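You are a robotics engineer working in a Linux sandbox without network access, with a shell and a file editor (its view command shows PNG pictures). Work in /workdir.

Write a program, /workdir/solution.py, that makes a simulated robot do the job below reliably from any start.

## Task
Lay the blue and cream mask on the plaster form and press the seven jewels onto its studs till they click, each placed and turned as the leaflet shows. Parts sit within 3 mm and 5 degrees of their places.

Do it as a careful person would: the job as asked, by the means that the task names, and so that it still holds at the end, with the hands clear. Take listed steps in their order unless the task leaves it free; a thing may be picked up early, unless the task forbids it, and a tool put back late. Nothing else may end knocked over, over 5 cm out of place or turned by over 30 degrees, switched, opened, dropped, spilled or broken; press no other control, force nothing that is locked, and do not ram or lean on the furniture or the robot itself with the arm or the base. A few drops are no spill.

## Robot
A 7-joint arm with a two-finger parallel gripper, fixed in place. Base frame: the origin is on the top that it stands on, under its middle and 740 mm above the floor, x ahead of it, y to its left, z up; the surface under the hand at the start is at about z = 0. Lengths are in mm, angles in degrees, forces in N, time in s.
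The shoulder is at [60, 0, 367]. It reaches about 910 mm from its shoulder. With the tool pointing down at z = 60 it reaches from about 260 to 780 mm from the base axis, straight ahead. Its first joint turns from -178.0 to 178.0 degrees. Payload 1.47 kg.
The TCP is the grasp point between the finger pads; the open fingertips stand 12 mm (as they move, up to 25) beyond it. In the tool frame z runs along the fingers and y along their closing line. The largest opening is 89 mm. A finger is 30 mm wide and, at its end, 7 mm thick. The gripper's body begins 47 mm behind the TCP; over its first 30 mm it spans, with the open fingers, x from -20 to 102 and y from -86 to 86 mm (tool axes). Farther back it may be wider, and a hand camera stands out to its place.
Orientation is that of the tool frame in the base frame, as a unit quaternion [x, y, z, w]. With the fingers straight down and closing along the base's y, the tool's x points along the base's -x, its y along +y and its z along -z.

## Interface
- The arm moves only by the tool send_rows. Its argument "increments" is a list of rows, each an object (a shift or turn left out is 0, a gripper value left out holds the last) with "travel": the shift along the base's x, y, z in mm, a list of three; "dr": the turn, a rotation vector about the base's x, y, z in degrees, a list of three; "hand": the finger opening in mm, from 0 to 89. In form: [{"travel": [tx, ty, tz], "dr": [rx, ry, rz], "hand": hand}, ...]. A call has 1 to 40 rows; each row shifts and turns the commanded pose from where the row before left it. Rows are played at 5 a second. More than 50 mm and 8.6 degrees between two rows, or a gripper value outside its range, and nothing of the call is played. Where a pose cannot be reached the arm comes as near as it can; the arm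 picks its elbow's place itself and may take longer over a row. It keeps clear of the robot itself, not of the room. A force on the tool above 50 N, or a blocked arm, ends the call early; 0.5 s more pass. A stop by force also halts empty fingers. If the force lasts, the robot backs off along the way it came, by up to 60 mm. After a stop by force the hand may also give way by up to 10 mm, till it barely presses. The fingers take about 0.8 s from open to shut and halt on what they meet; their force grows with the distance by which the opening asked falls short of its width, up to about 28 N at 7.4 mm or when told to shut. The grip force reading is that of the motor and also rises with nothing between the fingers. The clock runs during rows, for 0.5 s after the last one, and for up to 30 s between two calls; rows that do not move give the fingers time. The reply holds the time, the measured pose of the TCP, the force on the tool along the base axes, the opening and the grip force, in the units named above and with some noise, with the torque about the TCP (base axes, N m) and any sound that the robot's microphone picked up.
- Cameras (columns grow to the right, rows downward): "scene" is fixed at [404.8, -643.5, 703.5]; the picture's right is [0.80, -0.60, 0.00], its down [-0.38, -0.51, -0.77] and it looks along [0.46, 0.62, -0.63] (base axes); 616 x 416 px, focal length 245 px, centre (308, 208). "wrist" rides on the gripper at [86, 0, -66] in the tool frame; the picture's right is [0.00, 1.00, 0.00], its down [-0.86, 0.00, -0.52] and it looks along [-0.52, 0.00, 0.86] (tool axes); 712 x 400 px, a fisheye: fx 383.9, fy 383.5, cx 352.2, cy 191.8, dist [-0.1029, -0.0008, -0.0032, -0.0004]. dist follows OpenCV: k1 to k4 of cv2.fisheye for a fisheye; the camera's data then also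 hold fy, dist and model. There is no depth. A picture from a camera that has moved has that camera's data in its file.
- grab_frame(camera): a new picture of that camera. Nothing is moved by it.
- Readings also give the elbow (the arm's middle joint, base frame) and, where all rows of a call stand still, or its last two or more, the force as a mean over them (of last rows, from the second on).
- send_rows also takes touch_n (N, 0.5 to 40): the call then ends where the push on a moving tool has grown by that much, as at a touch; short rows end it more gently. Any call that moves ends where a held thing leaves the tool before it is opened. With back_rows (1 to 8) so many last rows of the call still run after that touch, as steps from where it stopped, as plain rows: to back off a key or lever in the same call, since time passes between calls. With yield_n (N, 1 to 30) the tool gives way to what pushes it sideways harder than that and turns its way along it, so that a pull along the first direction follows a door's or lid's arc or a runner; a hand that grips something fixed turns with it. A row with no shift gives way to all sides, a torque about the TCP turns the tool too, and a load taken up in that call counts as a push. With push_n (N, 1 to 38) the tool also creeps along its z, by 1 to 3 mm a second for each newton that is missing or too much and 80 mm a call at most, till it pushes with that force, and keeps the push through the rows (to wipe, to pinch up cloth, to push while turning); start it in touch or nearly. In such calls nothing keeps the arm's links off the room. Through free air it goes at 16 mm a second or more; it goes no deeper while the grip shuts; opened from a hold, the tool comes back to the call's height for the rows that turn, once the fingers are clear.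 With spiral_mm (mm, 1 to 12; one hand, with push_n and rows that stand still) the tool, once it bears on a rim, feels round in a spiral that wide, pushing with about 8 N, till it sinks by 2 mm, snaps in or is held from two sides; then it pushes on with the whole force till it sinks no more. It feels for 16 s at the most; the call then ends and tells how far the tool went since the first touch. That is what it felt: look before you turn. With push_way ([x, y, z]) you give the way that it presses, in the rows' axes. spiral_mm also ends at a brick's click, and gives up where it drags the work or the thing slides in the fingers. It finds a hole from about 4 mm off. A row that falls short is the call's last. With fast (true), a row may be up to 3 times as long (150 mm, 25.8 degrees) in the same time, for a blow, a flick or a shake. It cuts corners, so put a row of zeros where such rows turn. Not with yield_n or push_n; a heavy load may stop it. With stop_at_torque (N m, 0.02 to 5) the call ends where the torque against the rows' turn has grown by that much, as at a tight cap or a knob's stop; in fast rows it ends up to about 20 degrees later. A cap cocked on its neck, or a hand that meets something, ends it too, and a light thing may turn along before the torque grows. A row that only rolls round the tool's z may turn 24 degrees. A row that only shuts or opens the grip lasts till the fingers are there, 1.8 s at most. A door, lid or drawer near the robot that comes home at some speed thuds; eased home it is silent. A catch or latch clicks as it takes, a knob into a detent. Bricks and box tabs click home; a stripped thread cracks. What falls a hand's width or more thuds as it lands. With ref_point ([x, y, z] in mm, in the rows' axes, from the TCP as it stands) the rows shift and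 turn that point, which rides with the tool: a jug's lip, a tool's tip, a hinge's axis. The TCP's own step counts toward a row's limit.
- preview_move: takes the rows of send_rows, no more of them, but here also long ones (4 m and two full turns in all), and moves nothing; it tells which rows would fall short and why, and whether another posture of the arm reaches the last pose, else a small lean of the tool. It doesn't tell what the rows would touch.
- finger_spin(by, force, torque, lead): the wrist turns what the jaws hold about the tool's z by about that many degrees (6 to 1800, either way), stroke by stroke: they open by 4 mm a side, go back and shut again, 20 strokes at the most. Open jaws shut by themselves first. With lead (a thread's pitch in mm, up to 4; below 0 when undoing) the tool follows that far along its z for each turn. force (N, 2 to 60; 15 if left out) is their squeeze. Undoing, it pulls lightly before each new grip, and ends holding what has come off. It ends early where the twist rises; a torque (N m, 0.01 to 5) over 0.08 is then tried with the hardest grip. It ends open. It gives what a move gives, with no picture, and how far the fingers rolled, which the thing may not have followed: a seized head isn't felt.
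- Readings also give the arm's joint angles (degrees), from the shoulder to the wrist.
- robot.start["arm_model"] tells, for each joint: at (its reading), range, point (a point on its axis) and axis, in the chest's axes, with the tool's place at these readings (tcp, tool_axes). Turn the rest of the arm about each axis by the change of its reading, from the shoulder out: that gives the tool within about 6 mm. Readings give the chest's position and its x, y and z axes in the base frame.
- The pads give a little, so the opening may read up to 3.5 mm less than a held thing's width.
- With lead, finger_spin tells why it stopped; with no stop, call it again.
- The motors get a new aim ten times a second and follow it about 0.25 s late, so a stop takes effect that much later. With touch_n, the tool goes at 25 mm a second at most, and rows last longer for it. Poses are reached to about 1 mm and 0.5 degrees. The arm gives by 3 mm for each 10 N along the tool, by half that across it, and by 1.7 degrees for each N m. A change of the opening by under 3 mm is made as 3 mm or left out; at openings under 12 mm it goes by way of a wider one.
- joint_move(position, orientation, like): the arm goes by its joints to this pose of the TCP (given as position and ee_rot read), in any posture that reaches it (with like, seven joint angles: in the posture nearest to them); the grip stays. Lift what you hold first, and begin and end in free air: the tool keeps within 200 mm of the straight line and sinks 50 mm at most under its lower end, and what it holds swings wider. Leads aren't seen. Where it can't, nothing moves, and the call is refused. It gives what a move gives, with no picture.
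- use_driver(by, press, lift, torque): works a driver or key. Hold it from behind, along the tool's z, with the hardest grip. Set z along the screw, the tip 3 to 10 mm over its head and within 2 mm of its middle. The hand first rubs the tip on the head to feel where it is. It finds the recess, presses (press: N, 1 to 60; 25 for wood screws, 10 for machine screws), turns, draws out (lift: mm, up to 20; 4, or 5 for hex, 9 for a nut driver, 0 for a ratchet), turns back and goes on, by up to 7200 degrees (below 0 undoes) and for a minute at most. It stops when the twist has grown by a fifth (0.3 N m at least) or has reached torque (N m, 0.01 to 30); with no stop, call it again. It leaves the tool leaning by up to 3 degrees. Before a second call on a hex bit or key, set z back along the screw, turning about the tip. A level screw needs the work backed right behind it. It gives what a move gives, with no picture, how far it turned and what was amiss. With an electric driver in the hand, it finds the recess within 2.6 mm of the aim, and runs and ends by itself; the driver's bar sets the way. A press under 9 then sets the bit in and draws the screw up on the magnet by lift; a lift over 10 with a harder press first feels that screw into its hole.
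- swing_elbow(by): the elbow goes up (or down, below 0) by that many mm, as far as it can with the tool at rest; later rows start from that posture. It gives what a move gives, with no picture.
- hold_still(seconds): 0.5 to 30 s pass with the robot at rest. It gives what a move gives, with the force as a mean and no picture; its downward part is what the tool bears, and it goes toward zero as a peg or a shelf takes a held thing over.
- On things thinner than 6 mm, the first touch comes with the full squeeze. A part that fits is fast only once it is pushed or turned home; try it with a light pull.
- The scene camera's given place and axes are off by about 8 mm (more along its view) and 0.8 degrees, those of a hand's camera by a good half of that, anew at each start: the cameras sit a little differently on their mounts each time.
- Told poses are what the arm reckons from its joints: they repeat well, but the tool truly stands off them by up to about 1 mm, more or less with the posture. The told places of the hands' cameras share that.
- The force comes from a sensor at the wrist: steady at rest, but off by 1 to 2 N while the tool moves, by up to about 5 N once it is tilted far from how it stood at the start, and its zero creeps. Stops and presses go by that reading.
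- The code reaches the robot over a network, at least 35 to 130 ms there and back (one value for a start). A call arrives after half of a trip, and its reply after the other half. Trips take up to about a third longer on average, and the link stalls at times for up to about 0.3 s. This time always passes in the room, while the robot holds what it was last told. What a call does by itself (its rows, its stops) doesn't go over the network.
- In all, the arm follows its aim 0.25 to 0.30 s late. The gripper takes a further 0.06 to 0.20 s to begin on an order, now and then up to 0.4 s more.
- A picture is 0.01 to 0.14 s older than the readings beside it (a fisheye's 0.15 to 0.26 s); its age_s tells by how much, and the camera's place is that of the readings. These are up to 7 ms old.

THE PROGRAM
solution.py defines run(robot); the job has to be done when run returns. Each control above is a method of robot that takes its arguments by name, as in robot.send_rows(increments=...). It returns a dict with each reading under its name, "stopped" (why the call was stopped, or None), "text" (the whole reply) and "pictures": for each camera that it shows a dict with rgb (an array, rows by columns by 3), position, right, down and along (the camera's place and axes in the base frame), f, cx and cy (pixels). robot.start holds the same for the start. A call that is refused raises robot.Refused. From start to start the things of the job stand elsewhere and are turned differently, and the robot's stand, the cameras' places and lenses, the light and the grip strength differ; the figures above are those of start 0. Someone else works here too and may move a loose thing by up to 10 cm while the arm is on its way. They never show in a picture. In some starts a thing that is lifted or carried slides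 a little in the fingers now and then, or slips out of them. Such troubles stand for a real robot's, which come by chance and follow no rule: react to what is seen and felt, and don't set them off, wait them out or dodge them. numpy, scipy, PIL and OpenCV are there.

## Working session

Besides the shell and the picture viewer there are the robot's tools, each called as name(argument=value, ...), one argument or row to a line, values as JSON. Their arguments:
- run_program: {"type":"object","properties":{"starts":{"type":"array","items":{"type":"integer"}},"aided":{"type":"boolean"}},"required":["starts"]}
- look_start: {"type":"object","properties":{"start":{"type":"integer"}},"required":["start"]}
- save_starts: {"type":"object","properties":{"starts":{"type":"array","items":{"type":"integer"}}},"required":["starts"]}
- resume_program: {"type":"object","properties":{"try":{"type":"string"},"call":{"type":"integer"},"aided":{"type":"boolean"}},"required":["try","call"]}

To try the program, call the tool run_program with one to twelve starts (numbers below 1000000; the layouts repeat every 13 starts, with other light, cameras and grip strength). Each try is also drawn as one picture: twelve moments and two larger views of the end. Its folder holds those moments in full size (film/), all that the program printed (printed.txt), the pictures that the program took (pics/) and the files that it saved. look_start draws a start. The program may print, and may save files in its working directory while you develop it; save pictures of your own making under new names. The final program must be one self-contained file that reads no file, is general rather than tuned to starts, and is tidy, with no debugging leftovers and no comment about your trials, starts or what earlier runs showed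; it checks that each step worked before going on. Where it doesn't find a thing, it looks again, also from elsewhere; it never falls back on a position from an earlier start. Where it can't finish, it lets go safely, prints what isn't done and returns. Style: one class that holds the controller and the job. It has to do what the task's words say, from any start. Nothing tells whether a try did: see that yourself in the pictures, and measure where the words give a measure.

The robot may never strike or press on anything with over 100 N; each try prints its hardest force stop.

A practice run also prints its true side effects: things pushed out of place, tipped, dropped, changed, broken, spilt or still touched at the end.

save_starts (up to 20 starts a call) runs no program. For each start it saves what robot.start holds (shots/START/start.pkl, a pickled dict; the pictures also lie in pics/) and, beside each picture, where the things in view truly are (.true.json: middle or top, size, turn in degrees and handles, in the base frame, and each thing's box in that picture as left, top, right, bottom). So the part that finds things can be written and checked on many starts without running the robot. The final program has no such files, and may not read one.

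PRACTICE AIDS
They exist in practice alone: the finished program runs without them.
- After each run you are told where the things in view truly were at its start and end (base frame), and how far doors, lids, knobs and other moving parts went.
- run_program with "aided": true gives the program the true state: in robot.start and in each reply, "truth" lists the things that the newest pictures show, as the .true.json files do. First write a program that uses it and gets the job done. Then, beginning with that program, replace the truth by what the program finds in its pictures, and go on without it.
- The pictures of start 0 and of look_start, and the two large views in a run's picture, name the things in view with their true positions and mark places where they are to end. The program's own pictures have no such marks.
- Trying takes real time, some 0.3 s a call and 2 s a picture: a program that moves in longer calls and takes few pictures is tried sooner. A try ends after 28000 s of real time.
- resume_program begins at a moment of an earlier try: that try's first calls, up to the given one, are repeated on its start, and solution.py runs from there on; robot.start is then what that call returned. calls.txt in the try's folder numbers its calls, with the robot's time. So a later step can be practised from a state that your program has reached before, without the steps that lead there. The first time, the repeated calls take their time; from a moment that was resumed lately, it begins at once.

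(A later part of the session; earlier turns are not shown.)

```bash
cd /workdir && cat src/p7_set.py
```

```text
    # ------------------------------------------------------------------ standing a jewel up

    def come_over(self, jewel, grasp, opening):
        """Stand off a tool pose in a jewel's frame; the jewel's pose as seen from there, or None."""
        if not self.hover(jewel.pose @ grasp, opening):
            return None
        view = self.snap()
        steep = unit(self.eye(view) - jewel.pose[:3, 3])[2] > 0.6
        firm = np.r_[(0.01, 0.01, 10) if steep else np.full(3, 0.25), np.full(3, 10 if stands(jewel) else 0.2)]
        seen = self.fit_jewel([view], jewel.kind, jewel.pose, firm)
        self.seen = seen.share, gap_between(seen.pose, jewel.pose)
        return seen.pose if seen.share > 0.12 and gap_between(seen.pose, jewel.pose)[0] < 4 else None

    def take_jewel(self, jewel, grasp, hold):
        """Take a jewel by a grasp in its own frame; what is held, with its pose in the tool's frame, or None."""
        seen = self.come_over(jewel, grasp, hold.wide)
        if seen is None or not self.take(seen @ grasp, hold):
            jewel.doubt, self.misses = ROUGH, self.misses + 1
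            return None
        self.misses = 0
        self.forget(jewel)
        pose = inverse(self.tool) @ seen
        pose[1, 3] = inverse(grasp)[1, 3]
        self.load = place(pose, jewel_corners(jewel.kind)[::3])
        return SimpleNamespace(kind=jewel.kind, pose=pose, hold=hold)

    def lose_sight_of(self, kind, pose):
        """Note a jewel that was let go about there, to be looked for."""
        self.load = None
        self.loose.append(SimpleNamespace(kind=kind, pose=frame(origin=[*pose[:2, 3], BOARD_TOP]), doubt=ROUGH))

    def plan_righting(self, jewel, skip):
        """The grasp, and its hold, from which a swing of the hand best stands the jewel up, or None."""
        headings, widths, middles, skews = pinches(jewel.kind)
        way, pitch, aside, depth = lattice(np.flatnonzero(skews < 16), np.arange(-176, 180, 8),
                                           np.arange(-12, 13, 3), (-1, 0.5, 2, 3.5, 5, 7)).T
        way = way.astype(int)
        grasps = pinch_poses(hand_turn(headings[way], pitch), np.c_[middles[way], 0 * pitch + CUP_MIDDLE],
                             widths[way], aside, depth)
        wall = np.linspace(-0.9, 0.9, 5)[:, None, None] * CUP_MIDDLE * grasps[:, 2, :3]
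        cover = np.minimum(depth - wall[..., 2], 15 - np.abs(aside + wall[..., 0])).max(0)
        at_edge = np.array([[0], [1]])
        swing = np.clip(pitch - at_edge * np.sign(pitch) * TIPS_OFF, *SWING)
        poses, left, lean = jewel.pose @ grasps, np.abs(pitch - swing), np.radians(swing)
        fall = (depth * np.cos(lean) + (15 - aside * np.sign(lean)) * np.abs(np.sin(lean))
                - np.interp(left, (0, 40), (2.5, 7)) - at_edge * BOARD_TOP)
        below = np.max(-np.sign(pitch)[:, None] * (turn(Z, headings)[:, :2, 0] @ outline(jewel.kind).T)[way], 1)
        cost = ((letting_go_cost(left, fall, at_edge) + at_edge * (below - 9) / 6).min(0) + (180 - tilt_of(poses)) / 60
                + skews[way] / 6 + widths[way] / 10 + np.maximum(7 - cover, 0) / 1.2 + np.abs(poses[:, 2, 1]) * 3
                + np.abs(aside) / 30)
        corners = place(poses, lattice((-15, 15), (-12, 12), (fingertip(18),)))
        order = np.argsort(cost)
        order = order[((poses[:, 2, 2] < -0.45) & (corners[..., 2].min(1) > (jewel.level or 0) + 1) & (cover > 2)
                       & (np.abs(poses[:, 2, 1]) < (0.25 if tilt_of(jewel.pose) > 60 else 1)))[order]]
        found = []
        for batch in np.array_split(order, len(order) // 150 + 1):
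            for width in np.unique(np.round(widths[way[batch]] / 3) * 3):
                some = batch[np.round(widths[way[batch]] / 3) * 3 == width]
                found += list(some[self.room_to_reach(poses[some], (width + JEWEL_PLAY, width), 1.2, [jewel]) > 0])
            if len(found) > skip:
                break
        if not found:
            return None
        best = sorted(found, key=lambda index: cost[index])[min(skip, len(found) - 1)]
        return grasps[best], jewel_hold(widths[way[best]], 3.5)

    def plan_lifting(self, jewel, skip):
        """Any grasp, and its hold, that gets a jewel out of a tight place, or None."""
        corners = place(jewel.pose, jewel_corners(jewel.kind))
        heading, dip, aside, depth, play = lattice(np.arange(0, 360, 15), (0, -20, 20, -40, 40), np.arange(-12, 13, 4),
                                                   (2, 3.5, 5, 7), (10, 6)).T
        rotations = hand_turn(heading, dip)
        along = (corners - corners.mean(0)) @ rotations[:, :, 1].T
        near, far = (weights.T @ corners / weights.sum(0)[:, None] for weights in (np.exp(3 * along), np.exp(-3 * along)))
        across, widths = np.abs(np.einsum("nij,ni->jn", rotations, near - far)), np.ptp(along, axis=0)
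        skews = np.degrees(np.arctan2(np.hypot(across[0], across[2]), across[1]))
        cover = np.minimum(depth - across[2] / 2, 15 - np.abs(aside) - across[0] / 2)
        poses = pinch_poses(rotations, (near + far) / 2, widths, aside, depth)
        order = np.argsort(skews / 4 - np.minimum(cover, 5) + np.abs(dip) / 20 - play / 4)
        order = order[((skews < 25) & (cover > 0.5) & (self.clearance(poses, 20, [jewel]) > -4))[order]]
        free = [index for index in order
                if self.clearance(poses[index], widths[index] + play[index], [jewel]) > 0.5]
        free = list(islice((index for index in free if self.room_to_reach(
            poses[[index]], (widths[index] + play[index], widths[index]), 0.5, [jewel])[0] > 0), 0, skip + 1))
        if not free:
            return None
        best = free[-1]
        return inverse(jewel.pose) @ poses[best], jewel_hold(widths[best], 5.0, play[best])

    def roomiest(self, spots):
        """Those of the spots with most room for the hand and in easiest reach, the best first."""
        ring = spots[:, None, None] + np.arange(10, 91, 10)[:, None, None] * (turn(Z, np.arange(0, 360, 15)) @ X) + 8 * Z
        blocked = (self.distance(ring) < 4) | (self.distance(ring + 70 * Z) < 4)
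        room = 10 * np.cumprod(~blocked.any(-1), 1).sum(1)
        span = np.linalg.norm((spots - SHOULDER)[:, :2], axis=1)
        merit = room - 0.3 * np.maximum(np.abs(span - 480) - 80, 0) - 0.04 * np.linalg.norm(spots - self.tool[:3, 3], axis=1)
        return np.argsort(-merit)[:np.sum(room >= 30)]

    def poses_over_board(self, held, upright):
        """Tool poses, with their costs, that hold a jewel nearly upright over free places of the board."""
        dips = np.clip(upright, *SWING) - np.sign(upright) * np.array([0, 6, 12, 20, 30, 45])
        spots = place(self.board, lattice(np.arange(-360, 361, 20), np.arange(-90, 91, 20), (BOARD_TOP,)))
        spots = spots[self.roomiest(spots)[:60:3]]
        rank, side, dip = lattice(np.arange(len(spots)), np.arange(-150, 151, 30), dips).T
        spots = spots[rank.astype(int)]
        poses = frame(hand_turn(azimuth(spots - SHOULDER) + side, dip))
        poses, fall = self.lowered(shifted(poses, spots - place(poses @ held.pose, JEWEL_MIDDLE)), held)
        return poses, letting_go_cost(tilt_of(poses @ held.pose), fall, False) + rank / 8 + np.abs(side) / 240

    def poses_over_edge(self, held, upright):
        """Tool poses, with their costs, from which a jewel on its side tips off the board's edge, socket first."""
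        dips = np.clip(upright - np.sign(upright) * TIPS_OFF, *SWING) - np.sign(upright) * np.array([0, 6, 14])
        rim = finer(BOARD_HALF * [[1, 1], [-1, 1], [-1, -1], [1, -1]], 20)
        rim = rim[np.max(BOARD_HALF - np.abs(rim), 1) > 25]
        spots = place(self.board, rim @ [X, Y] + BOARD_TOP * Z)
        inward = -np.trunc(rim / BOARD_HALF * 1.001) @ self.board[:3, :2].T
        order = self.roomiest(spots)
        rank, dip = lattice(np.arange(len(order)), dips).T
        choice = order[rank.astype(int)]
        poses = frame(hand_turn(azimuth(inward[choice]) - azimuth(hand_turn(0, dip) @ held.pose[:3, 2]), dip))
        middles = spots[choice] - OVERHANG * inward[choice]
        poses, fall = self.lowered(shifted(poses, middles - place(poses @ held.pose, JEWEL_MIDDLE)), held)
        return poses, letting_go_cost(tilt_of(poses @ held.pose), fall, True) + rank / 40

    def lowered(self, poses, held):
        """The poses lowered till the jewel or the hand nearly touches, and how far the jewel would fall."""
        points, room = hand_shape(held.hold.width)
        jewel = self.height_over_floor(place(poses @ held.pose, jewel_skin(held.kind, 1.5)[0]), FRINGE + 0.3)
        way = np.minimum(jewel, self.height_over_floor(place(poses, points), room + 1.3))
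        return shifted(poses, -way[:, None] * Z), jewel - way

    def plan_letting_go(self, held):
        """Tool poses, the best first, where the held jewel can be let go low so that it ends upright."""
        upright = np.degrees(np.arctan2(-held.pose[0, 2], -held.pose[2, 2]))
        poses, costs = map(np.concatenate, zip(self.poses_over_board(held, upright), self.poses_over_edge(held, upright)))
        for batch in np.array_split(poses[np.argsort(costs)], 12):
            yield from batch[self.room_to_reach(batch, (held.hold.wide, held.hold.width), 0.5) > 0]

    def put_down(self, held):
        """Let the held jewel go at a free place."""
        goal = self.bring(held.hold, np.reshape(list(islice(self.plan_letting_go(held), 0, 120, 4)), (-1, 4, 4)), 25)
        if self.holds(held.hold):
            if goal is None:
                raise Unfinished(f"there is no room to put the {held.kind} jewel down")
            on_board = inverse(self.board) @ goal
            self.measure_board([self.snap(), *self.overview], (10, 5, 3))
            if self.glide(self.board @ on_board, 4.0, touch_n=6):
                self.settle_at(self.board @ on_board)
        self.lose_sight_of(held.kind, self.tool @ held.pose)
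        self.before_release(held.kind, held.pose)
        self.release(held.hold.wide)

    def before_release(self, kind, held):
        pass

    def plan_toppling(self, jewel):
        """Tool poses along which the shut fingers tip a jewel over toward its socket, or None."""
        ahead, middle = -unit(jewel.pose[:3, 2] * [1, 1, 0]), place(jewel.pose, JEWEL_MIDDLE)
        corners = place(jewel.pose, jewel_corners(jewel.kind))
        foot = np.r_[middle[:2], jewel.level] + (np.min((corners - middle) @ ahead) - FINGER) * ahead
        track = foot + TOPPLING @ [ahead, (corners[:, 2].max() - jewel.level) * Z]
        for aside, side in lattice((0, -7, 7), (90, 270)):
            poses = frame(hand_turn(azimuth(ahead) + side), track) @ frame(origin=(aside, 0, -fingertip(0)))
            if np.all(self.room_to_reach(poses, (0,), 1.0, [jewel]) > 0):
                return poses
        return None

    def topple(self, jewel, poses):
        """Push a jewel that lies on its side over."""
        seen = self.come_over(jewel, inverse(jewel.pose) @ poses[0], 0.0)
        if seen is not None:
            poses = shifted(poses, place(seen, JEWEL_MIDDLE) - place(jewel.pose, JEWEL_MIDDLE))
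            self.glide(poses[0] @ frame(origin=-15 * Z), 10.0)
            if self.glide(poses[0], 4.0, touch_n=5):
                self.settle_at(poses[0])
                self.play(self.rows_through(poses[1:], 2.0), touch_n=6)
            self.back_off()
        self.forget(jewel)
        self.lose_sight_of(jewel.kind, jewel.pose)

    def stand_up(self, jewel):
        """Take a jewel that is tipped or hard to reach and put it down in the open, or push it over."""
        grip = self.plan_righting(jewel, 4 * (self.misses // 2))
        push = self.plan_toppling(jewel) if 60 < tilt_of(jewel.pose) < 160 and jewel.level is not None else None
        if grip is None and push is None:
            grip = self.plan_lifting(jewel, 4 * (self.misses // 2))
        if push is not None and (grip is None or self.misses % 3 == 2):
            self.topple(jewel, push)
            self.misses += 1
        elif grip is not None:
            held = self.take_jewel(jewel, *grip)
            if held is not None:
                self.glide(shifted(self.tool, 25 * Z), 6.0)
                self.put_down(held)
        else:
            jewel.doubt = ROUGH

    # ------------------------------------------------------------------ setting a jewel

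    def plan_setting(self, jewel, boss):
        """A grasp from above that suits both the jewel's place and its stud's, or None."""
        headings, widths, middles, skews = pinches(jewel.kind)
        square = np.flatnonzero((skews < 2) & (widths < widths.min() + 0.5) & (headings % 15 == 0))
        way, aside, height = lattice(square, (0, -3, 3, -6, 6, -9, 9), (2.5, 3.3, 4.2)).T
        way, width = way.astype(int), widths[square].mean()
        grasps = pinch_poses(hand_turn(headings[way]), np.c_[middles[way], height], widths[way], aside, 0.0)
        taking = self.room_to_reach(jewel.pose @ grasps, (width + JEWEL_PLAY, width), 1.5, [jewel])
        setting = self.room_to_reach(self.mask @ frame(origin=BOSSES[boss]) @ grasps, (width + STUD_PLAY, width), -1.5)
        spin = wrapped(headings[way][None, :] - headings[way][:, None])
        alike = ((spin % (SAME_AFTER[jewel.kind] or 15) == 0) & (aside[:, None] == aside) & (height[:, None] == height))
        inward = [np.abs(wrapped(azimuth(poses[:, :3, 0]) - azimuth(poses[:, :3, 3] - SHOULDER))) / 300
                  for poses in (jewel.pose @ grasps, self.mask @ grasps)]
        merit = ((np.minimum(taking - height, 0) - inward[0])[:, None]
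                 + 2 * np.minimum(setting, 2) - inward[1] - np.abs(aside) / 4 - 0.7 * height)
        best = np.unravel_index(np.argmax(np.where(alike, merit, -np.inf)), merit.shape)
        if not alike[best] or not np.isfinite(merit[best]):
            return None
        return SimpleNamespace(grasp=grasps[best[0]], hold=jewel_hold(width, 1.6), spin=frame(turn(Z, -spin[best])))

    def slide(self, earlier, later, held):
        """How far, in mm across the line of sight, the held jewel has moved between two pictures."""
        inside = self.covered(earlier, [place(earlier.tool @ held.pose, jewel_corners(held.kind))])
        pixels = np.argwhere(cv2.erode(inside, np.ones((5, 5))) * earlier.seen > 0)[:, ::-1]
        shifts = lattice(np.arange(-8, 9), np.arange(-20, 21))
        tint, later_tint = (self.colour(view, held.kind) - self.colour(view, "gold") for view in (earlier, later))
        unlike = ((sample(later_tint, pixels + shifts[:, None]) - sample(tint, pixels)) ** 2).mean(1)
        span = np.linalg.norm(place(held.pose, JEWEL_MIDDLE) - LENS)
        self.match = shifts[np.argmin(unlike)], unlike.min(), unlike[len(shifts) // 2]
        return np.linalg.norm(shifts[np.argmin(unlike)]) * span / earlier.focus[0]

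    def press(self, home, forces):
        """Come down to a tool pose, press till the click comes and ease off; gives how far short it ends."""
        start, self.clicked, steps = home @ frame(origin=-(STUD_HEIGHT + 2.5) * Z), False, []
        if not self.glide(start, 3.0, touch_n=7):
            return np.inf
        self.settle_at(start)
        self.glide(home @ frame(origin=2 * Z), 1.0, touch_n=5)
        for force in forces:
            self.play([{}] * 8, push_n=force, yield_n=1)
            steps.append(force)
            if self.clicked:
                break
        for force in (*steps[-2::-1], 3):
            self.play([{}] * 5, push_n=force, yield_n=1)
        return -(inverse(home) @ self.tool)[2, 3]

    def seat(self, boss):
        return self.mask @ frame(origin=BOSSES[boss])

    def mount_jewel(self, held, boss, grasp):
        """Carry a jewel to its stud and leave it there; else put it down. True if it is on the stud."""
        taken = self.snap()
        self.glide(shifted(self.tool, 25 * Z), 6.0)
        if self.bring(held.hold, self.seat(boss) @ grasp, 14) is not None:
            view = self.snap()
            seat = self.seat_in(view, boss)
            if (seat is not None and self.slide(taken, view, held) < 1.2
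                    and self.press(seat @ grasp, PRESSES[:1]) < STUD_HEIGHT - PROUD):
                self.set[boss] = held.kind
                self.release(held.hold.width + STUD_PLAY)
                return True
        if self.holds(held.hold):
            self.back_off(25)
            self.put_down(held)
        else:
            self.lose_sight_of(held.kind, self.tool @ held.pose)
        return False

    def seen_on_stud(self, view, boss, seat):
        """The pose of the jewel that sits about at a seat; None if it is not there."""
        seen = self.fit_jewel([view], self.set[boss], seat, np.array([0.1, 0.1, 10, 10, 10, 0.02]))
        self.shares.append(seen.share)
        return seen.pose if seen.share > 0.17 else None

    def seat_in(self, view, boss):
        """A jewel's seat as a picture shows it, or None if the mask is not about where it was."""
        mask = None if view is None else self.measure_mask([view], self.mask, 20 * LEVEL)
        return None if mask is None or gap_between(mask, self.mask)[0] > 8 else mask @ frame(origin=BOSSES[boss])

    def check_fit(self, boss):
        """Measure from close above how far, in mm and degrees, a jewel is off; gives where it should be, or None."""
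        self.spread(WIDE_OPEN)
        view, kind = self.look(self.seat(boss)[:3, 3], 150), self.set[boss]
        seat = self.seat_in(view, boss)
        if seat is None:
            return None
        seat = seat @ frame(origin=(0 if self.clicked else PROUD) * Z)
        seen = self.seen_on_stud(view, boss, seat)
        if seen is None:
            return None
        off = inverse(seat) @ self.trace_rim(view, kind, seen)
        self.misfits[boss] = np.linalg.norm(off[:3, 3]), azimuth(off[:3, 0]) * bool(SAME_AFTER[kind])
        return seat

    def true_up(self, boss, grasp, hold):
        """Turn a jewel that is still loose on its stud till it lies as in the leaflet; false if it is not seen."""
        hold = hold._replace(wide=hold.width + STUD_PLAY)
        for turns_left in (3, 2, 1, 0):
            seat = self.check_fit(boss)
            if seat is None or self.clicked or abs(self.misfits[boss][1]) < 2 or not turns_left:
                return seat is not None
            seen = seat @ frame(turn(Z, self.misfits[boss][1]))
            if self.hover(seen @ grasp, hold.wide) and self.take(seen @ grasp, hold):
                self.glide(seat @ inverse(seen) @ self.tool)
                self.release(hold.wide)

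    def click_home(self, boss, grasp):
        """Press on a jewel's stone with the shut fingers."""
        on_stone = frame(grasp[:3, :3], (JEWEL_HEIGHT + fingertip(0)) * Z)
        seat = self.seat_in(self.snap(), boss) if self.hover(self.seat(boss) @ on_stone, 0.0) else None
        if seat is not None:
            self.press(seat @ on_stone, PRESSES)
            self.back_off()

    def fasten(self, boss, grasp, hold):
        """Make a jewel fast on its stud; one that will not click counts as a stray."""
        for tries_left in (2, 1, 0):
            if self.true_up(boss, grasp, hold) and not self.clicked:
                self.click_home(boss, grasp)
            if not self.clicked and not tries_left:
                del self.set[boss]
            self.inspect()
            if self.clicked or boss not in self.set:
                return

    def inspect(self):
        """Check the mask and the jewels on and beside it; a jewel that is gone is to be set again."""
        views = self.lay_mask()
        self.shares = []
        for boss in list(self.set):
            if all(self.seen_on_stud(view, boss, self.seat(boss)) is None for view in views):
                self.lose_sight_of(self.set.pop(boss), self.seat(boss))
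        self.loose += self.spot_jewels(views, self.form, (130, 90))

    def set_jewel(self, kind, boss):
        """Do the next thing that brings a jewel of that kind onto its stud."""
        jewel = self.find_jewel(kind)
        ready = jewel.kind == kind and stands(jewel) and self.misses % 4 < 2
        plan = self.plan_setting(jewel, boss) if ready else None
        if plan is None:
            self.stand_up(jewel)
            return
        held = self.take_jewel(jewel, plan.grasp, plan.hold)
        if held is not None:
            grasp = inverse(held.pose @ plan.spin)
            if self.mount_jewel(held, boss, grasp):
                self.fasten(boss, grasp, held.hold)
            else:
                self.inspect()

    # ------------------------------------------------------------------ the job

    def work(self):
        self.survey()
        self.study_all()
        self.lay_mask()
        attempts = [0] * len(BOSSES)
        while len(self.set) < len(LEAFLET):
            kind, boss = next(step for step in LEAFLET if step[1] not in self.set)
            if attempts[boss] == 20:
                raise Unfinished(f"the next {kind} jewel could not be brought onto its stud")
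            self.set_jewel(kind, boss)
            attempts[boss] += 1

    def withdraw(self):
        """Set down whatever is still held and take the hand well clear of the work."""
        if self.load is not None:
            self.glide(shifted(self.tool, -self.tool[2, 3] * Z), 5.0, touch_n=4)
            self.release(min(self.opening + JEWEL_PLAY, WIDE_OPEN))
        self.glide(shifted(self.tool, max(180 - self.tool[2, 3], 0) * Z))

    def run(self):
        try:
            self.work()
        except (Unfinished, self.robot.Refused) as trouble:
            print(f"Stopped: {trouble}.")
        self.withdraw()
        faults = [] if self.laid else ["the mask is not on the form"]
        for kind, boss in LEAFLET:
            if boss not in self.set:
                faults.append(f"a {kind} jewel is not on its stud")
            elif np.any(np.abs(self.misfits.get(boss, (0, 0))) > TOLERANCE):
                faults.append(f"a {kind} jewel sits askew")
        print(f"Not done: {'; '.join(faults)}." if faults else "Done: the mask is on the form with all seven jewels.")
```

```bash
cd /workdir && grep -h "press seat" runs/04[34]*/trace.txt | cut -c1-120 | head -70; ls runs | tail -8
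```

```text
[208] press seat False t:-3.2 10:-2.0 3:-2.1 -> [ 0.7 -0.7 -2.1] [-0.1  0.1 -0. ]
[269] press seat False t:-1.8 10:-1.7 3:-1.8 -> [-0.5 -0.5 -1.8] [-0.1 -0.1  0.3]
[435] press seat False t:-2.6 10:-2.4 3:-2.5 -> [-0.1 -0.2 -2.5] [0.1 0.3 0.2]
[490] press seat False t:-1.8 10:-1.5 3:-1.6 -> [-0.7 -0.1 -1.6] [ 0.3  0.1 -0.3]
[581] press seat False t:-1.9 10:-1.6 3:-1.8 -> [-0.1 -0.1 -1.8] [ 0.   0.1 -0. ]
[640] press seat False t:-3.7 10:-0.9 3:-1.2 -> [ 0.6 -0.6 -1.2] [0.3 0.3 0.1]
[736] press seat True t:-4.1 10:-0.8! 3:-0.8 -> [ 0.8 -1.  -0.8] [ 0.2 -0.2 -0. ]
[155] press seat False t:-2.5 10:-2.3 3:-2.4 -> [ 0.5  0.4 -2.4] [-0.3  0.2 -0.1]
[312] press seat False t:-2.1 10:-2.1 3:-2.0 -> [ 0.4 -0.3 -2. ] [ 0.2 -0.2  0.2]
[442] press seat False t:-1.7 10:-1.5 3:-1.7 -> [ 0.6  0.2 -1.7] [ 0.1 -0.   0. ]
[520] press seat False t:-2.0 10:-1.7 3:-1.8 -> [-0.2  0.3 -1.8] [ 0.3 -0.   0.1]
[610] press seat False t:-2.0 10:-1.8 3:-1.9 -> [-0.4  0.2 -1.9] [ 0.2  0.2 -0.2]
[669] press seat False t:-1.9 10:-1.4 3:-1.6 -> [-0.3  0.2 -1.6] [ 0.1  0.  -0. ]
[728] press seat False t:-1.3 10:-1.1 3:-1.2 -> [-0.1  0.1 -1.2] [-0.  -0.2  0.1]
[192] press seat False t:-5.2 10:-4.5 3:-4.1 -> [ 0.4  0.3 -4.1] [ 0.1 -0.2 -0.1]
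[250] press seat False t:-2.4 10:-2.3 3:-2.4 -> [-0.  -1.  -2.4] [ 0.  -0.  -0.2]
[309] press seat False t:-2.2 10:-2.1 3:-2.1 -> [ 0.2 -0.  -2.1] [-0.1  0.1  0.6]
[398] press seat False t:-2.6 10:-1.4 3:-2.4 -> [ 1.   0.3 -2.4] [-0.  -0.  -0.1]
[455] press seat False t:-2.0 10:-1.2 3:-2.1 -> [-0.2  0.8 -2.1] [0.4 0.3 0.1]
[516] press seat True t:0.4 10:3.8! 3:2.5 -> [2.2 1.4 2.5] [ 0.1 -0.1 -0.4]
[558] press seat False t:-1.8 10:-0.1 3:-0.1 -> [-0.1 -1.2 -0.1] [ 0.  -0.1  0.4]
[618] press seat False t:-2.4 10:-1.7 3:-1.4 -> [ 0.9 -1.5 -1.4] [ 0.4  0.1 -0. ]
[155] press seat False t:-1.4 10:-1.2 3:-1.3 -> [-0.7 -1.  -1.3] [ 0.   0.2 -0. ]
[261] press seat False t:-3.5 10:-1.6 3:-1.5 -> [-0.7 -0.3 -1.5] [-0.  -0.2 -0. ]
[360] press seat False t:-1.6 10:-1.2 3:-1.4 -> [-0.4 -0.1 -1.4] [ 0.4 -0.3  0.4]
[431] press seat False t:-1.7 10:-1.4 3:-1.5 -> [-1.1  0.7 -1.5] [ 0.   0.  -0.2]
[490] press seat False t:-1.0 10:-0.6 3:-0.9 -> [-0.9  0.4 -0.9] [ 0.  -0.   0.3]
[643] press seat False t:-3.4 10:-1.0 3:-1.2 -> [-0.7 -0.  -1.2] [ 0.2  0.  -0.1]
[704] press seat False t:-2.0 10:-1.9 3:-1.9 -> [ 0.4 -1.3 -1.9] [ 0.3 -0.4 -0.2]
[763] press seat False t:-0.7 10:-0.4 3:-0.6 -> [ 0.9 -0.1 -0.6] [ 0.  -0.3 -0.2]
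[151] press seat False t:-7.7 t:-1.3 10:-1.1 3:-1.2 -> [ 0.5 -0.3 -1.2] [ 0.1  0.3 -0.3]
[212] press seat False t:-7.1 t:-1.3 10:-1.0 3:-1.0 -> [ 0.2 -0.1 -1. ] [ 0.2  0.2 -0.1]
[307] press seat False t:-7.0 t:-1.2 10:2.3 3:1.6 -> [5.  0.3 1.6] [-0.5  0.1 -0.1]
[411] press seat False t:-7.6 t:-1.3 10:-1.0 3:-1.0 -> [-1.5 -0.3 -1. ] [-0.   0.5 -0. ]
[500] press seat False t:-7.6 t:1.9 10:5.6 3:5.0 -> [2.5 0.6 5. ] [ 0.7 -0.1  0.1]
[615] press seat False t:-7.7 t:-1.2 10:-0.9 3:-1.1 -> [-0.2 -0.2 -1.1] [0.3 0.2 0.3]
[677] press seat False t:-6.9 t:-0.1 10:3.4 3:2.7 -> [ 0.3 -4.9  2.7] [-0.1  0.3  0. ]
[150] press seat False t:-6.8 t:-1.9 10:-1.8 3:-1.7 -> [-0.6  0.6 -1.7] [ 0.4  0.2 -0.2]
[211] press seat False t:-7.3 t:-4.4 10:-1.7 3:-1.8 -> [ 1.4  0.3 -1.8] [-0.   0.1  0.1]
[274] press seat False t:-7.9 t:-2.3 10:-2.1 3:-2.3 -> [ 0.6  0.6 -2.3] [-0.1  0.1  0.5]
[334] press seat False t:-6.3 t:-4.5 10:-1.8 3:-2.0 -> [ 0.4  0.4 -2. ] [ 0.3 -0.  -0.1]
[395] press seat False t:-7.4 t:-2.3 10:-2.0 3:-2.2 -> [ 0.1  0.5 -2.2] [-0.1  0.4 -0.3]
[501] press seat False t:-7.4 t:-1.9 10:-1.6 3:-1.7 -> [-0.9 -0.3 -1.7] [-0.3 -0.2 -0. ]
[561] press seat False t:-6.4 t:-2.3 10:-1.7 3:-1.9 -> [ 0.1  0.3 -1.9] [ 0.  -0.  -0.2]
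[159] press seat False t:-7.0 t:-2.1 10:-2.1 3:-2.1 -> [ 0.2 -0.  -2.1] [0.3 0.1 0.1]
[218] press seat False t:-6.8 t:-3.0 10:-2.8 3:-2.8 -> [ 0.5 -0.2 -2.8] [0.2 0.  0.2]
[278] press seat False t:-7.7 t:-2.7 10:1.0 3:0.1 -> [-5.5 -0.1  0.1] [ 0.  -0.3  0. ]
[339] press seat False t:-7.1 t:-2.4 10:-2.1 3:-2.4 -> [-0.9  0.5 -2.4] [ 0.7  0.1 -0.2]
[396] press seat False t:-6.9 t:0.3 10:5.4 3:5.1 -> [-4.1 -0.7  5.1] [-0.1 -0.2  0.1]
[459] press seat False t:-7.4 t:-1.9 10:-1.5 3:-1.9 -> [ 0.6  0.3 -1.9] [ 0.   0.3 -0.1]
[537] press seat False t:-6.6 t:-1.9 10:2.9 3:2.1 -> [ 0.9 -4.4  2.1] [-0.1  0.4  0.2]
[143] press seat False t:-7.0 t:-2.1 10:-1.9 3:-2.1 -> [-0.5 -0.7 -2.1] [-0.1  0.  -0.1]
[289] press seat False t:-7.0 t:-3.2 10:-2.9 3:-3.1 -> [ 0.1 -0.7 -3.1] [-0.1 -0.   0. ]
[500] press seat False t:-6.8 t:-2.5 10:-2.2 3:-2.4 -> [ 1.2 -0.3 -2.4] [ 0.1 -0.3 -0. ]
[562] press seat False t:-7.6 t:-2.9 10:-2.6 3:-2.7 -> [-0.4 -0.1 -2.7] [ 0.2  0.2 -0.1]
[652] press seat False t:-7.5 t:-2.2 10:-2.1 3:-2.3 -> [-0.4 -0.2 -2.3] [-0.3  0.1  0.3]
[745] press seat False t:-7.0 t:-5.5 10:-2.0 3:-2.1 -> [ 1.1 -0.1 -2.1] [-0.   0.1 -0.2]
[827] press seat False t:-7.8 t:-1.7 10:-1.6 3:-1.7 -> [ 0.3  0.5 -1.7] [-0.1 -0.1 -0.2]
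043_start10
043_start11
043_start12
043_start9
044_start1
044_start22
044_start3
044_start8
```

```bash
cd /workdir && dev/tr.sh 037 038 043 044 | cut -c1-420; cat dev/sub.py; grep -n "Unfinished" dev/*.py | cut -c1-100
```

```text
== runs/037_start0
carry put81 | s-6.4 put1 | s-1.9 m-1.5/-1 C38 m-2.1/-1 | s-2.2 m-0.4/-1 C19 m-0.4/-1 | s-2.5 m1.4/2 C28 m1.2/2 | s-2.5 m-0.0/0 C28 m0.0/0 | s-2.1 m0.0/0 C28 m-0.0/0 | s-1.8 m-0.1/0 C19 m1.1/1 | s-2.2 m-0.2/0 C28 m0.1/1
  END 0:0.4/-2.2 1:0.4/-1.0 2:0.3/1.8 3:0.6/0.0 4:0.1/-0.0 5:1.3/3.7 6:1.4/0.1 least share 0.55
== runs/037_start2
carry | s-0.9 m2.0/2 m0.7/1 C28 m0.9/1 | s-0.7 m0.2/0 C19 m0.8/0 put7 | s-1.2 m-0.3/0 C19 m-1.0/0 | s2.8 m0.0/0 C19 m0.0/0 | s-0.7 m-0.0/0 [450]slip m0.0/0 put0 | s0.1C m-0.0/0 put0 | s-0.3 m-0.6/0 C19 m0.5/0 put74 put74 put74 put74 | s-0.4 m-0.8/0 C28 m-0.3/0
  END 0:0.4/1.3 1:0.5/0.6 2:0.5/-0.6 3:0.1/0.0 4:0.8/-0.0 5:0.9/-0.2 6:1.3/-0.3 least share 0.56
== runs/037_start5

  [111|33] play stopped: stopped in row 4: touch
 tow tow carry put6 | s-1.7 m6.0/6 m-1.2/-1 C38 m-1.7/-1 put0 | s-1.7 m0.1/-1 C19 m0.5/-1 put6 | s-1.8 m0.2/1 C19 m0.9/1 | s-1.7 m0.0/0 C10 m0.0/0 | s-1.5 m-0.0/0 C19 m0.0/0 | s-1.5 m0.2/0 C19 m-0.0/0 | s-1.2 m0.2/0 C28 m-0.7/1
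  END 0:0.1/-1.5 1:0.2/1.2 2:0.0/0.1 3:0.1/0.0 4:0.2/0.0 5:1.5/-0.3 6:1.7/-0.7 least share 0.48
== runs/038_start4
carry | s-0.5 m-0.9/-1 C19 m-0.3/-1 | s-0.7C m0.2/0 | s-1.1 m-0.0/0 C28 m1.1/0 slide2.0 put0 m0.8/0 slide1.3 put0 m1.0/0 | s-1.3 m0.0/0 [421]slip C28 m0.0/0 put81 | s-1.8 m-0.0/0 C28 m-0.0/0 slide1.6 put0 m-0.0/0 slide1.3 put0 m-0.0/0 | s-1.3 m0.2/0 C28 m-2.5/0 | s-1.7 m-0.3/0 C19 m-3.5/-1
  END 0:0.7/-1.1 1:0.4/0.1 2:0.5/0.4 3:0.8/0.0 4:0.7/-0.0 5:0.5/-2.2 6:1.5/-3.5 least share 0.59
== runs/038_start6

  [10|3] travel FAILED [324.9 -42.2 380.9] yaw -9.0 tilt 162.2 None
 carry | s-1.3 m-1.1/-1 C28 m-2.1/-1 | s-1.6 m1.2/1 C38 m1.0/1 | s-1.4 m0.7/0 C19 m-0.5/0 | s-1.3 m-0.0/0 C28 m0.0/0 | s0.3C m-0.0/0 | s-0.5 m0.5/1 C19 m5.9/0 | s-0.1 m1.3/1 C28 m-0.4/1
  END 0:0.1/-1.5 1:0.1/1.0 2:0.1/0.2 3:0.3/0.0 4:0.4/-0.0 5:1.5/2.4 6:1.3/-0.4 least share 0.62
== runs/038_start7
carry | s-1.8 m0.5/1 C28 m0.1/1 | s-2.1 m0.0/-1 C28 m-1.0/0 put0 | s-2.0 m-0.3/0 C28 m0.4/0 | s-1.7 m0.0/0 C19 m-0.0/0 | s-2.0 m-0.0/0 C28 m-0.0/0 | s-1.2 m-0.8/0 C28 m0.4/0 search slide4.2 put0 m1.4/0 | s-0.8 m-0.6/0 C28 m-1.4/0
  END 0:0.1/0.7 1:0.2/-1.0 2:0.4/0.4 3:0.2/0.0 4:0.2/0.0 5:1.4/-0.4 6:1.6/-1.4 least share 0.56
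== runs/038_start9

  [4|1] travel FAILED [357.3  -9.6 369. ] yaw -1.8 tilt 148.9 None
 carry tow
  END [24|8] find_form [609.5 260.4  10.6] yaw 142.0 tilt 0.0{plaste [609 261  37] y143 t0}
== runs/043_start10

  [10|3] travel FAILED [-28.  271.2 371.3] yaw 108.0 tilt 152.0 None
 
  [111|33] play stopped: stopped in row 5: touch
 tow tow carry | s-2.1 m0.6/1 C38 | s-1.8 m0.1/-1 C28 
  [308|60] take_jewel FAILED (np.float64(0.635990066443743), (np.float64(4.079663383661073), np.float64(0.4057690826947532)))
 
  [320|64] take_jewel FAILED (np.float64(0.6562716411899869), (np.float64(4.1263435687163685), np.float64(0.4089657036904525)))
 
  [332|68] take_jewel FAILED (np.float64(0.6562554534246854), (np.float64(4.547234891010072), np.float64(0.298106614494106)))
 
  [344|72] take_jewel FAILED (np.float64(0.6106789943282032), (np.float64(4.898099065515571), np.float64(0.28624853734873223)))
 
  [358|76] take_jewel FAILED (np.float64(0.6293976589518545), (np.float64(4.680898768536319), np.float64(0.2377829004126736)))
 
  [370|80] take_jewel FAILED (np.float64(0.5904821796590743), (np.float64(6.28444446876406), np.float64(0.4610805047421602)))
 
  [396|85] play stopped: stopped in row 7: touch
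 put81 | s-2.5 m-0.6/0 C19 | s-1.6 m-0.0/0 C28 put0 | s-1.8 m-0.0/0 C28 | s-1.2 m1.1/1 C28 put0 | s-0.8C m-0.7/0
  END {1 t0 z60} {0 t0 z58} {0 t0 z58} {0 t0 z45} {0 t0 z45} {1 t0 z54} {0 t0 z54} least share 0.59
== runs/043_start11
carry | s-2.4 m-0.4/-1 C19 slide1.6 put0 slide4.2 put0 | s-2.0 m0.7/0 C28 search slide2.7 put0 | s-1.7 m3.0/2 m0.2/0 C28 | s-1.8 m0.0/0 [531]slip C19 put6 | s-1.9 m0.0/0 C28 | s-1.6 m-0.9/0 C28 | s-1.2 m-0.9/0 C10
  END {0 t0 z60} {0 t0 z58} {1 t0 z58} {0 t0 z45} {0 t0 z45} {-1 t0 z54} {-1 t0 z54} least share 0.54
== runs/043_start12
carry put13 | s-4.1 put0 | s-2.4 m0.4/1 C28 | s-2.1 m0.2/0 C28 put0 | s-2.4 m-0.1/0 C19 | s-2.1 m0.0/0 C28 | s2.5C m0.0/0 | s-0.1 m0.4/1 C28 | s-1.4 m0.7/0 C28
  END {1 t4 z59} {0 t4 z53} {1 t4 z58} {0 t4 z37} {0 t4 z48} {1 t4 z47} {1 t4 z55} least share 0.51
== runs/043_start9

  [118|34] play stopped: stopped in row 7: touch
 carry | s-1.3 m-0.5/-1 C19 slide3.2 put0 | s-1.5 m3.4/3 m2.7/2 m0.0/0 C38 | s-1.4 m-0.0/-1 C28 
  [399|71] take_jewel FAILED (np.float64(-0.9785523152394741), (np.float64(0.0), np.float64(0.0)))
 | s-1.5 m0.0/0 C19 | s-0.9 m0.0/0 [501]slip 
  [514] press top False t:-12.6 10:-12.2 19:-11.8 28:-10.8 38:-9.1 28:-8.9 19:-8.7 10:-8.5 3:-8.5 -> [ 6.  -0.9 -8.5] [ -3.8 -12.8   1.1]
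 
  [526|88] measure_mask NONE 0.11
 
  [526|88] measure_mask NONE 0.21
 
  [526|88] measure_mask NONE 0.16
 
  [526|88] measure_mask NONE 0.17
 search 
  [544|94] measure_mask NONE 0.22
 
  [544|94] measure_mask NONE 0.24
 
  [544|94] measure_mask NONE 0.32
 
  [544|94] measure_mask NONE 0.31
 search put0 | s-1.2 m0.0/0 [654]slip C28 | s-1.9 m-1.9/-1 C28 | s-0.6 m-0.5/-1 C19
  END {0 t0 z61} {1 t0 z58} {0 t0 z58} {0 t0 z45} {0 t0 z45} {-1 t0 z54} {0 t0 z54} least share 0.58
== runs/044_start1
carry | s-1.2 m0.7/1 C28 | s-1.0 m0.8/0 C38 put0 | s1.6 m2.4/2 m3.3/3 m-0.7/-1 C28 | s-1.0 m0.0/0 C19 
  [452|77] take_jewel FAILED (np.float64(-0.9850514071415686), (np.float64(0.0), np.float64(0.0)))
 search | s5.0 m0.0/0 C28 slide1.6 put0 | s-1.1 m-0.3/-1 C28 | s2.7 m8.1/9 m-2.4/-2 m-1.1/-2 C28
  END {1 t5 z59} {0 t5 z53} {0 t5 z60} {0 t5 z36} {0 t5 z50} {0 t5 z47} {-1 t5 z57} least share 0.52
== runs/044_start22
carry | s-1.7 m-0.5/-1 C28 | s-1.8 m0.5/0 C28 | s-2.3 m-1.0/-1 C19 | s-2.0 m0.0/0 C28 | s-2.2 m0.0/0 C19 slide1.3 put0 | s-1.7 m0.1/1 C10 | s-1.9 m-0.6/0 C28
  END {-1 t0 z60} {0 t0 z58} {-1 t0 z58} {0 t0 z45} {0 t0 z45} {0 t0 z54} {-1 t0 z54} least share 0.57
== runs/044_start3
carry | s-2.1 m-0.3/0 C19 | s-2.8 m-1.8/-1 C19 | s0.1 m1.5/2 C28 | s-2.4 m-0.0/0 C19 | s5.1 m-0.0/0 C28 | s-1.9 m2.7/2 m0.2/0 C19 | s2.1 m0.9/1 C28
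  END {-1 t0 z61} {-2 t0 z58} {1 t0 z58} {0 t0 z45} {0 t0 z45} {0 t0 z54} {2 t0 z54} least share 0.54
== runs/044_start8

  [106|32] play stopped: stopped in row 7: touch
 carry | s-2.1 m-1.3/-1 C19 put33 slide1.7 put1 | s-3.1 m-0.3/0 C19 put89 put74 put74 put74 put0 | s-2.4 m-1.1/-1 C28 | s-2.7 m0.0/0 C28 
  [615|109] play stopped: stopped in row 7: touch
 put0 | s-2.3 m0.0/0 C19 put74 | s-2.1 m-1.0/0 C28 search | s-1.7 m0.6/0 C28
  END {-2 t0 z60} {0 t0 z58} {-1 t0 z58} {0 t0 z45} {0 t0 z45} {-1 t0 z54} {0 t0 z54} least share 0.34
def sub(f,a,b,n=1):
    f='/workdir/src/'+f if '/' not in f else f
    t=open(f).read(); assert t.count(a)==n,(f,a,t.count(a)); open(f,'w').write(t.replace(a,b))
def cut(f,a,b,new):
    """replace from the start of a up to the start of b (None: to the end)"""
    f='/workdir/src/'+f if '/' not in f else f
    t=open(f).read(); i=t.index(a); j=len(t) if b is None else t.index(b,i+1); open(f,'w').write(t[:i]+new+t[j:])
dev/p1.py:10:    except Unfinished as e: print(run,e)
dev/p1.py:22:            except Unfinished as e: print('   ',e,j.pose[:3,3],place(inverse(s.form),j.
dev/w1.py:7:    except Unfinished as e: print(e)
dev/w2.py:18:    except Unfinished as e: print(e)
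dev/y4.py:56:            except Unfinished as e:
dev/z5.py:35:        except Unfinished as e:
dev/z9.py:35:        except Unfinished as e:
```

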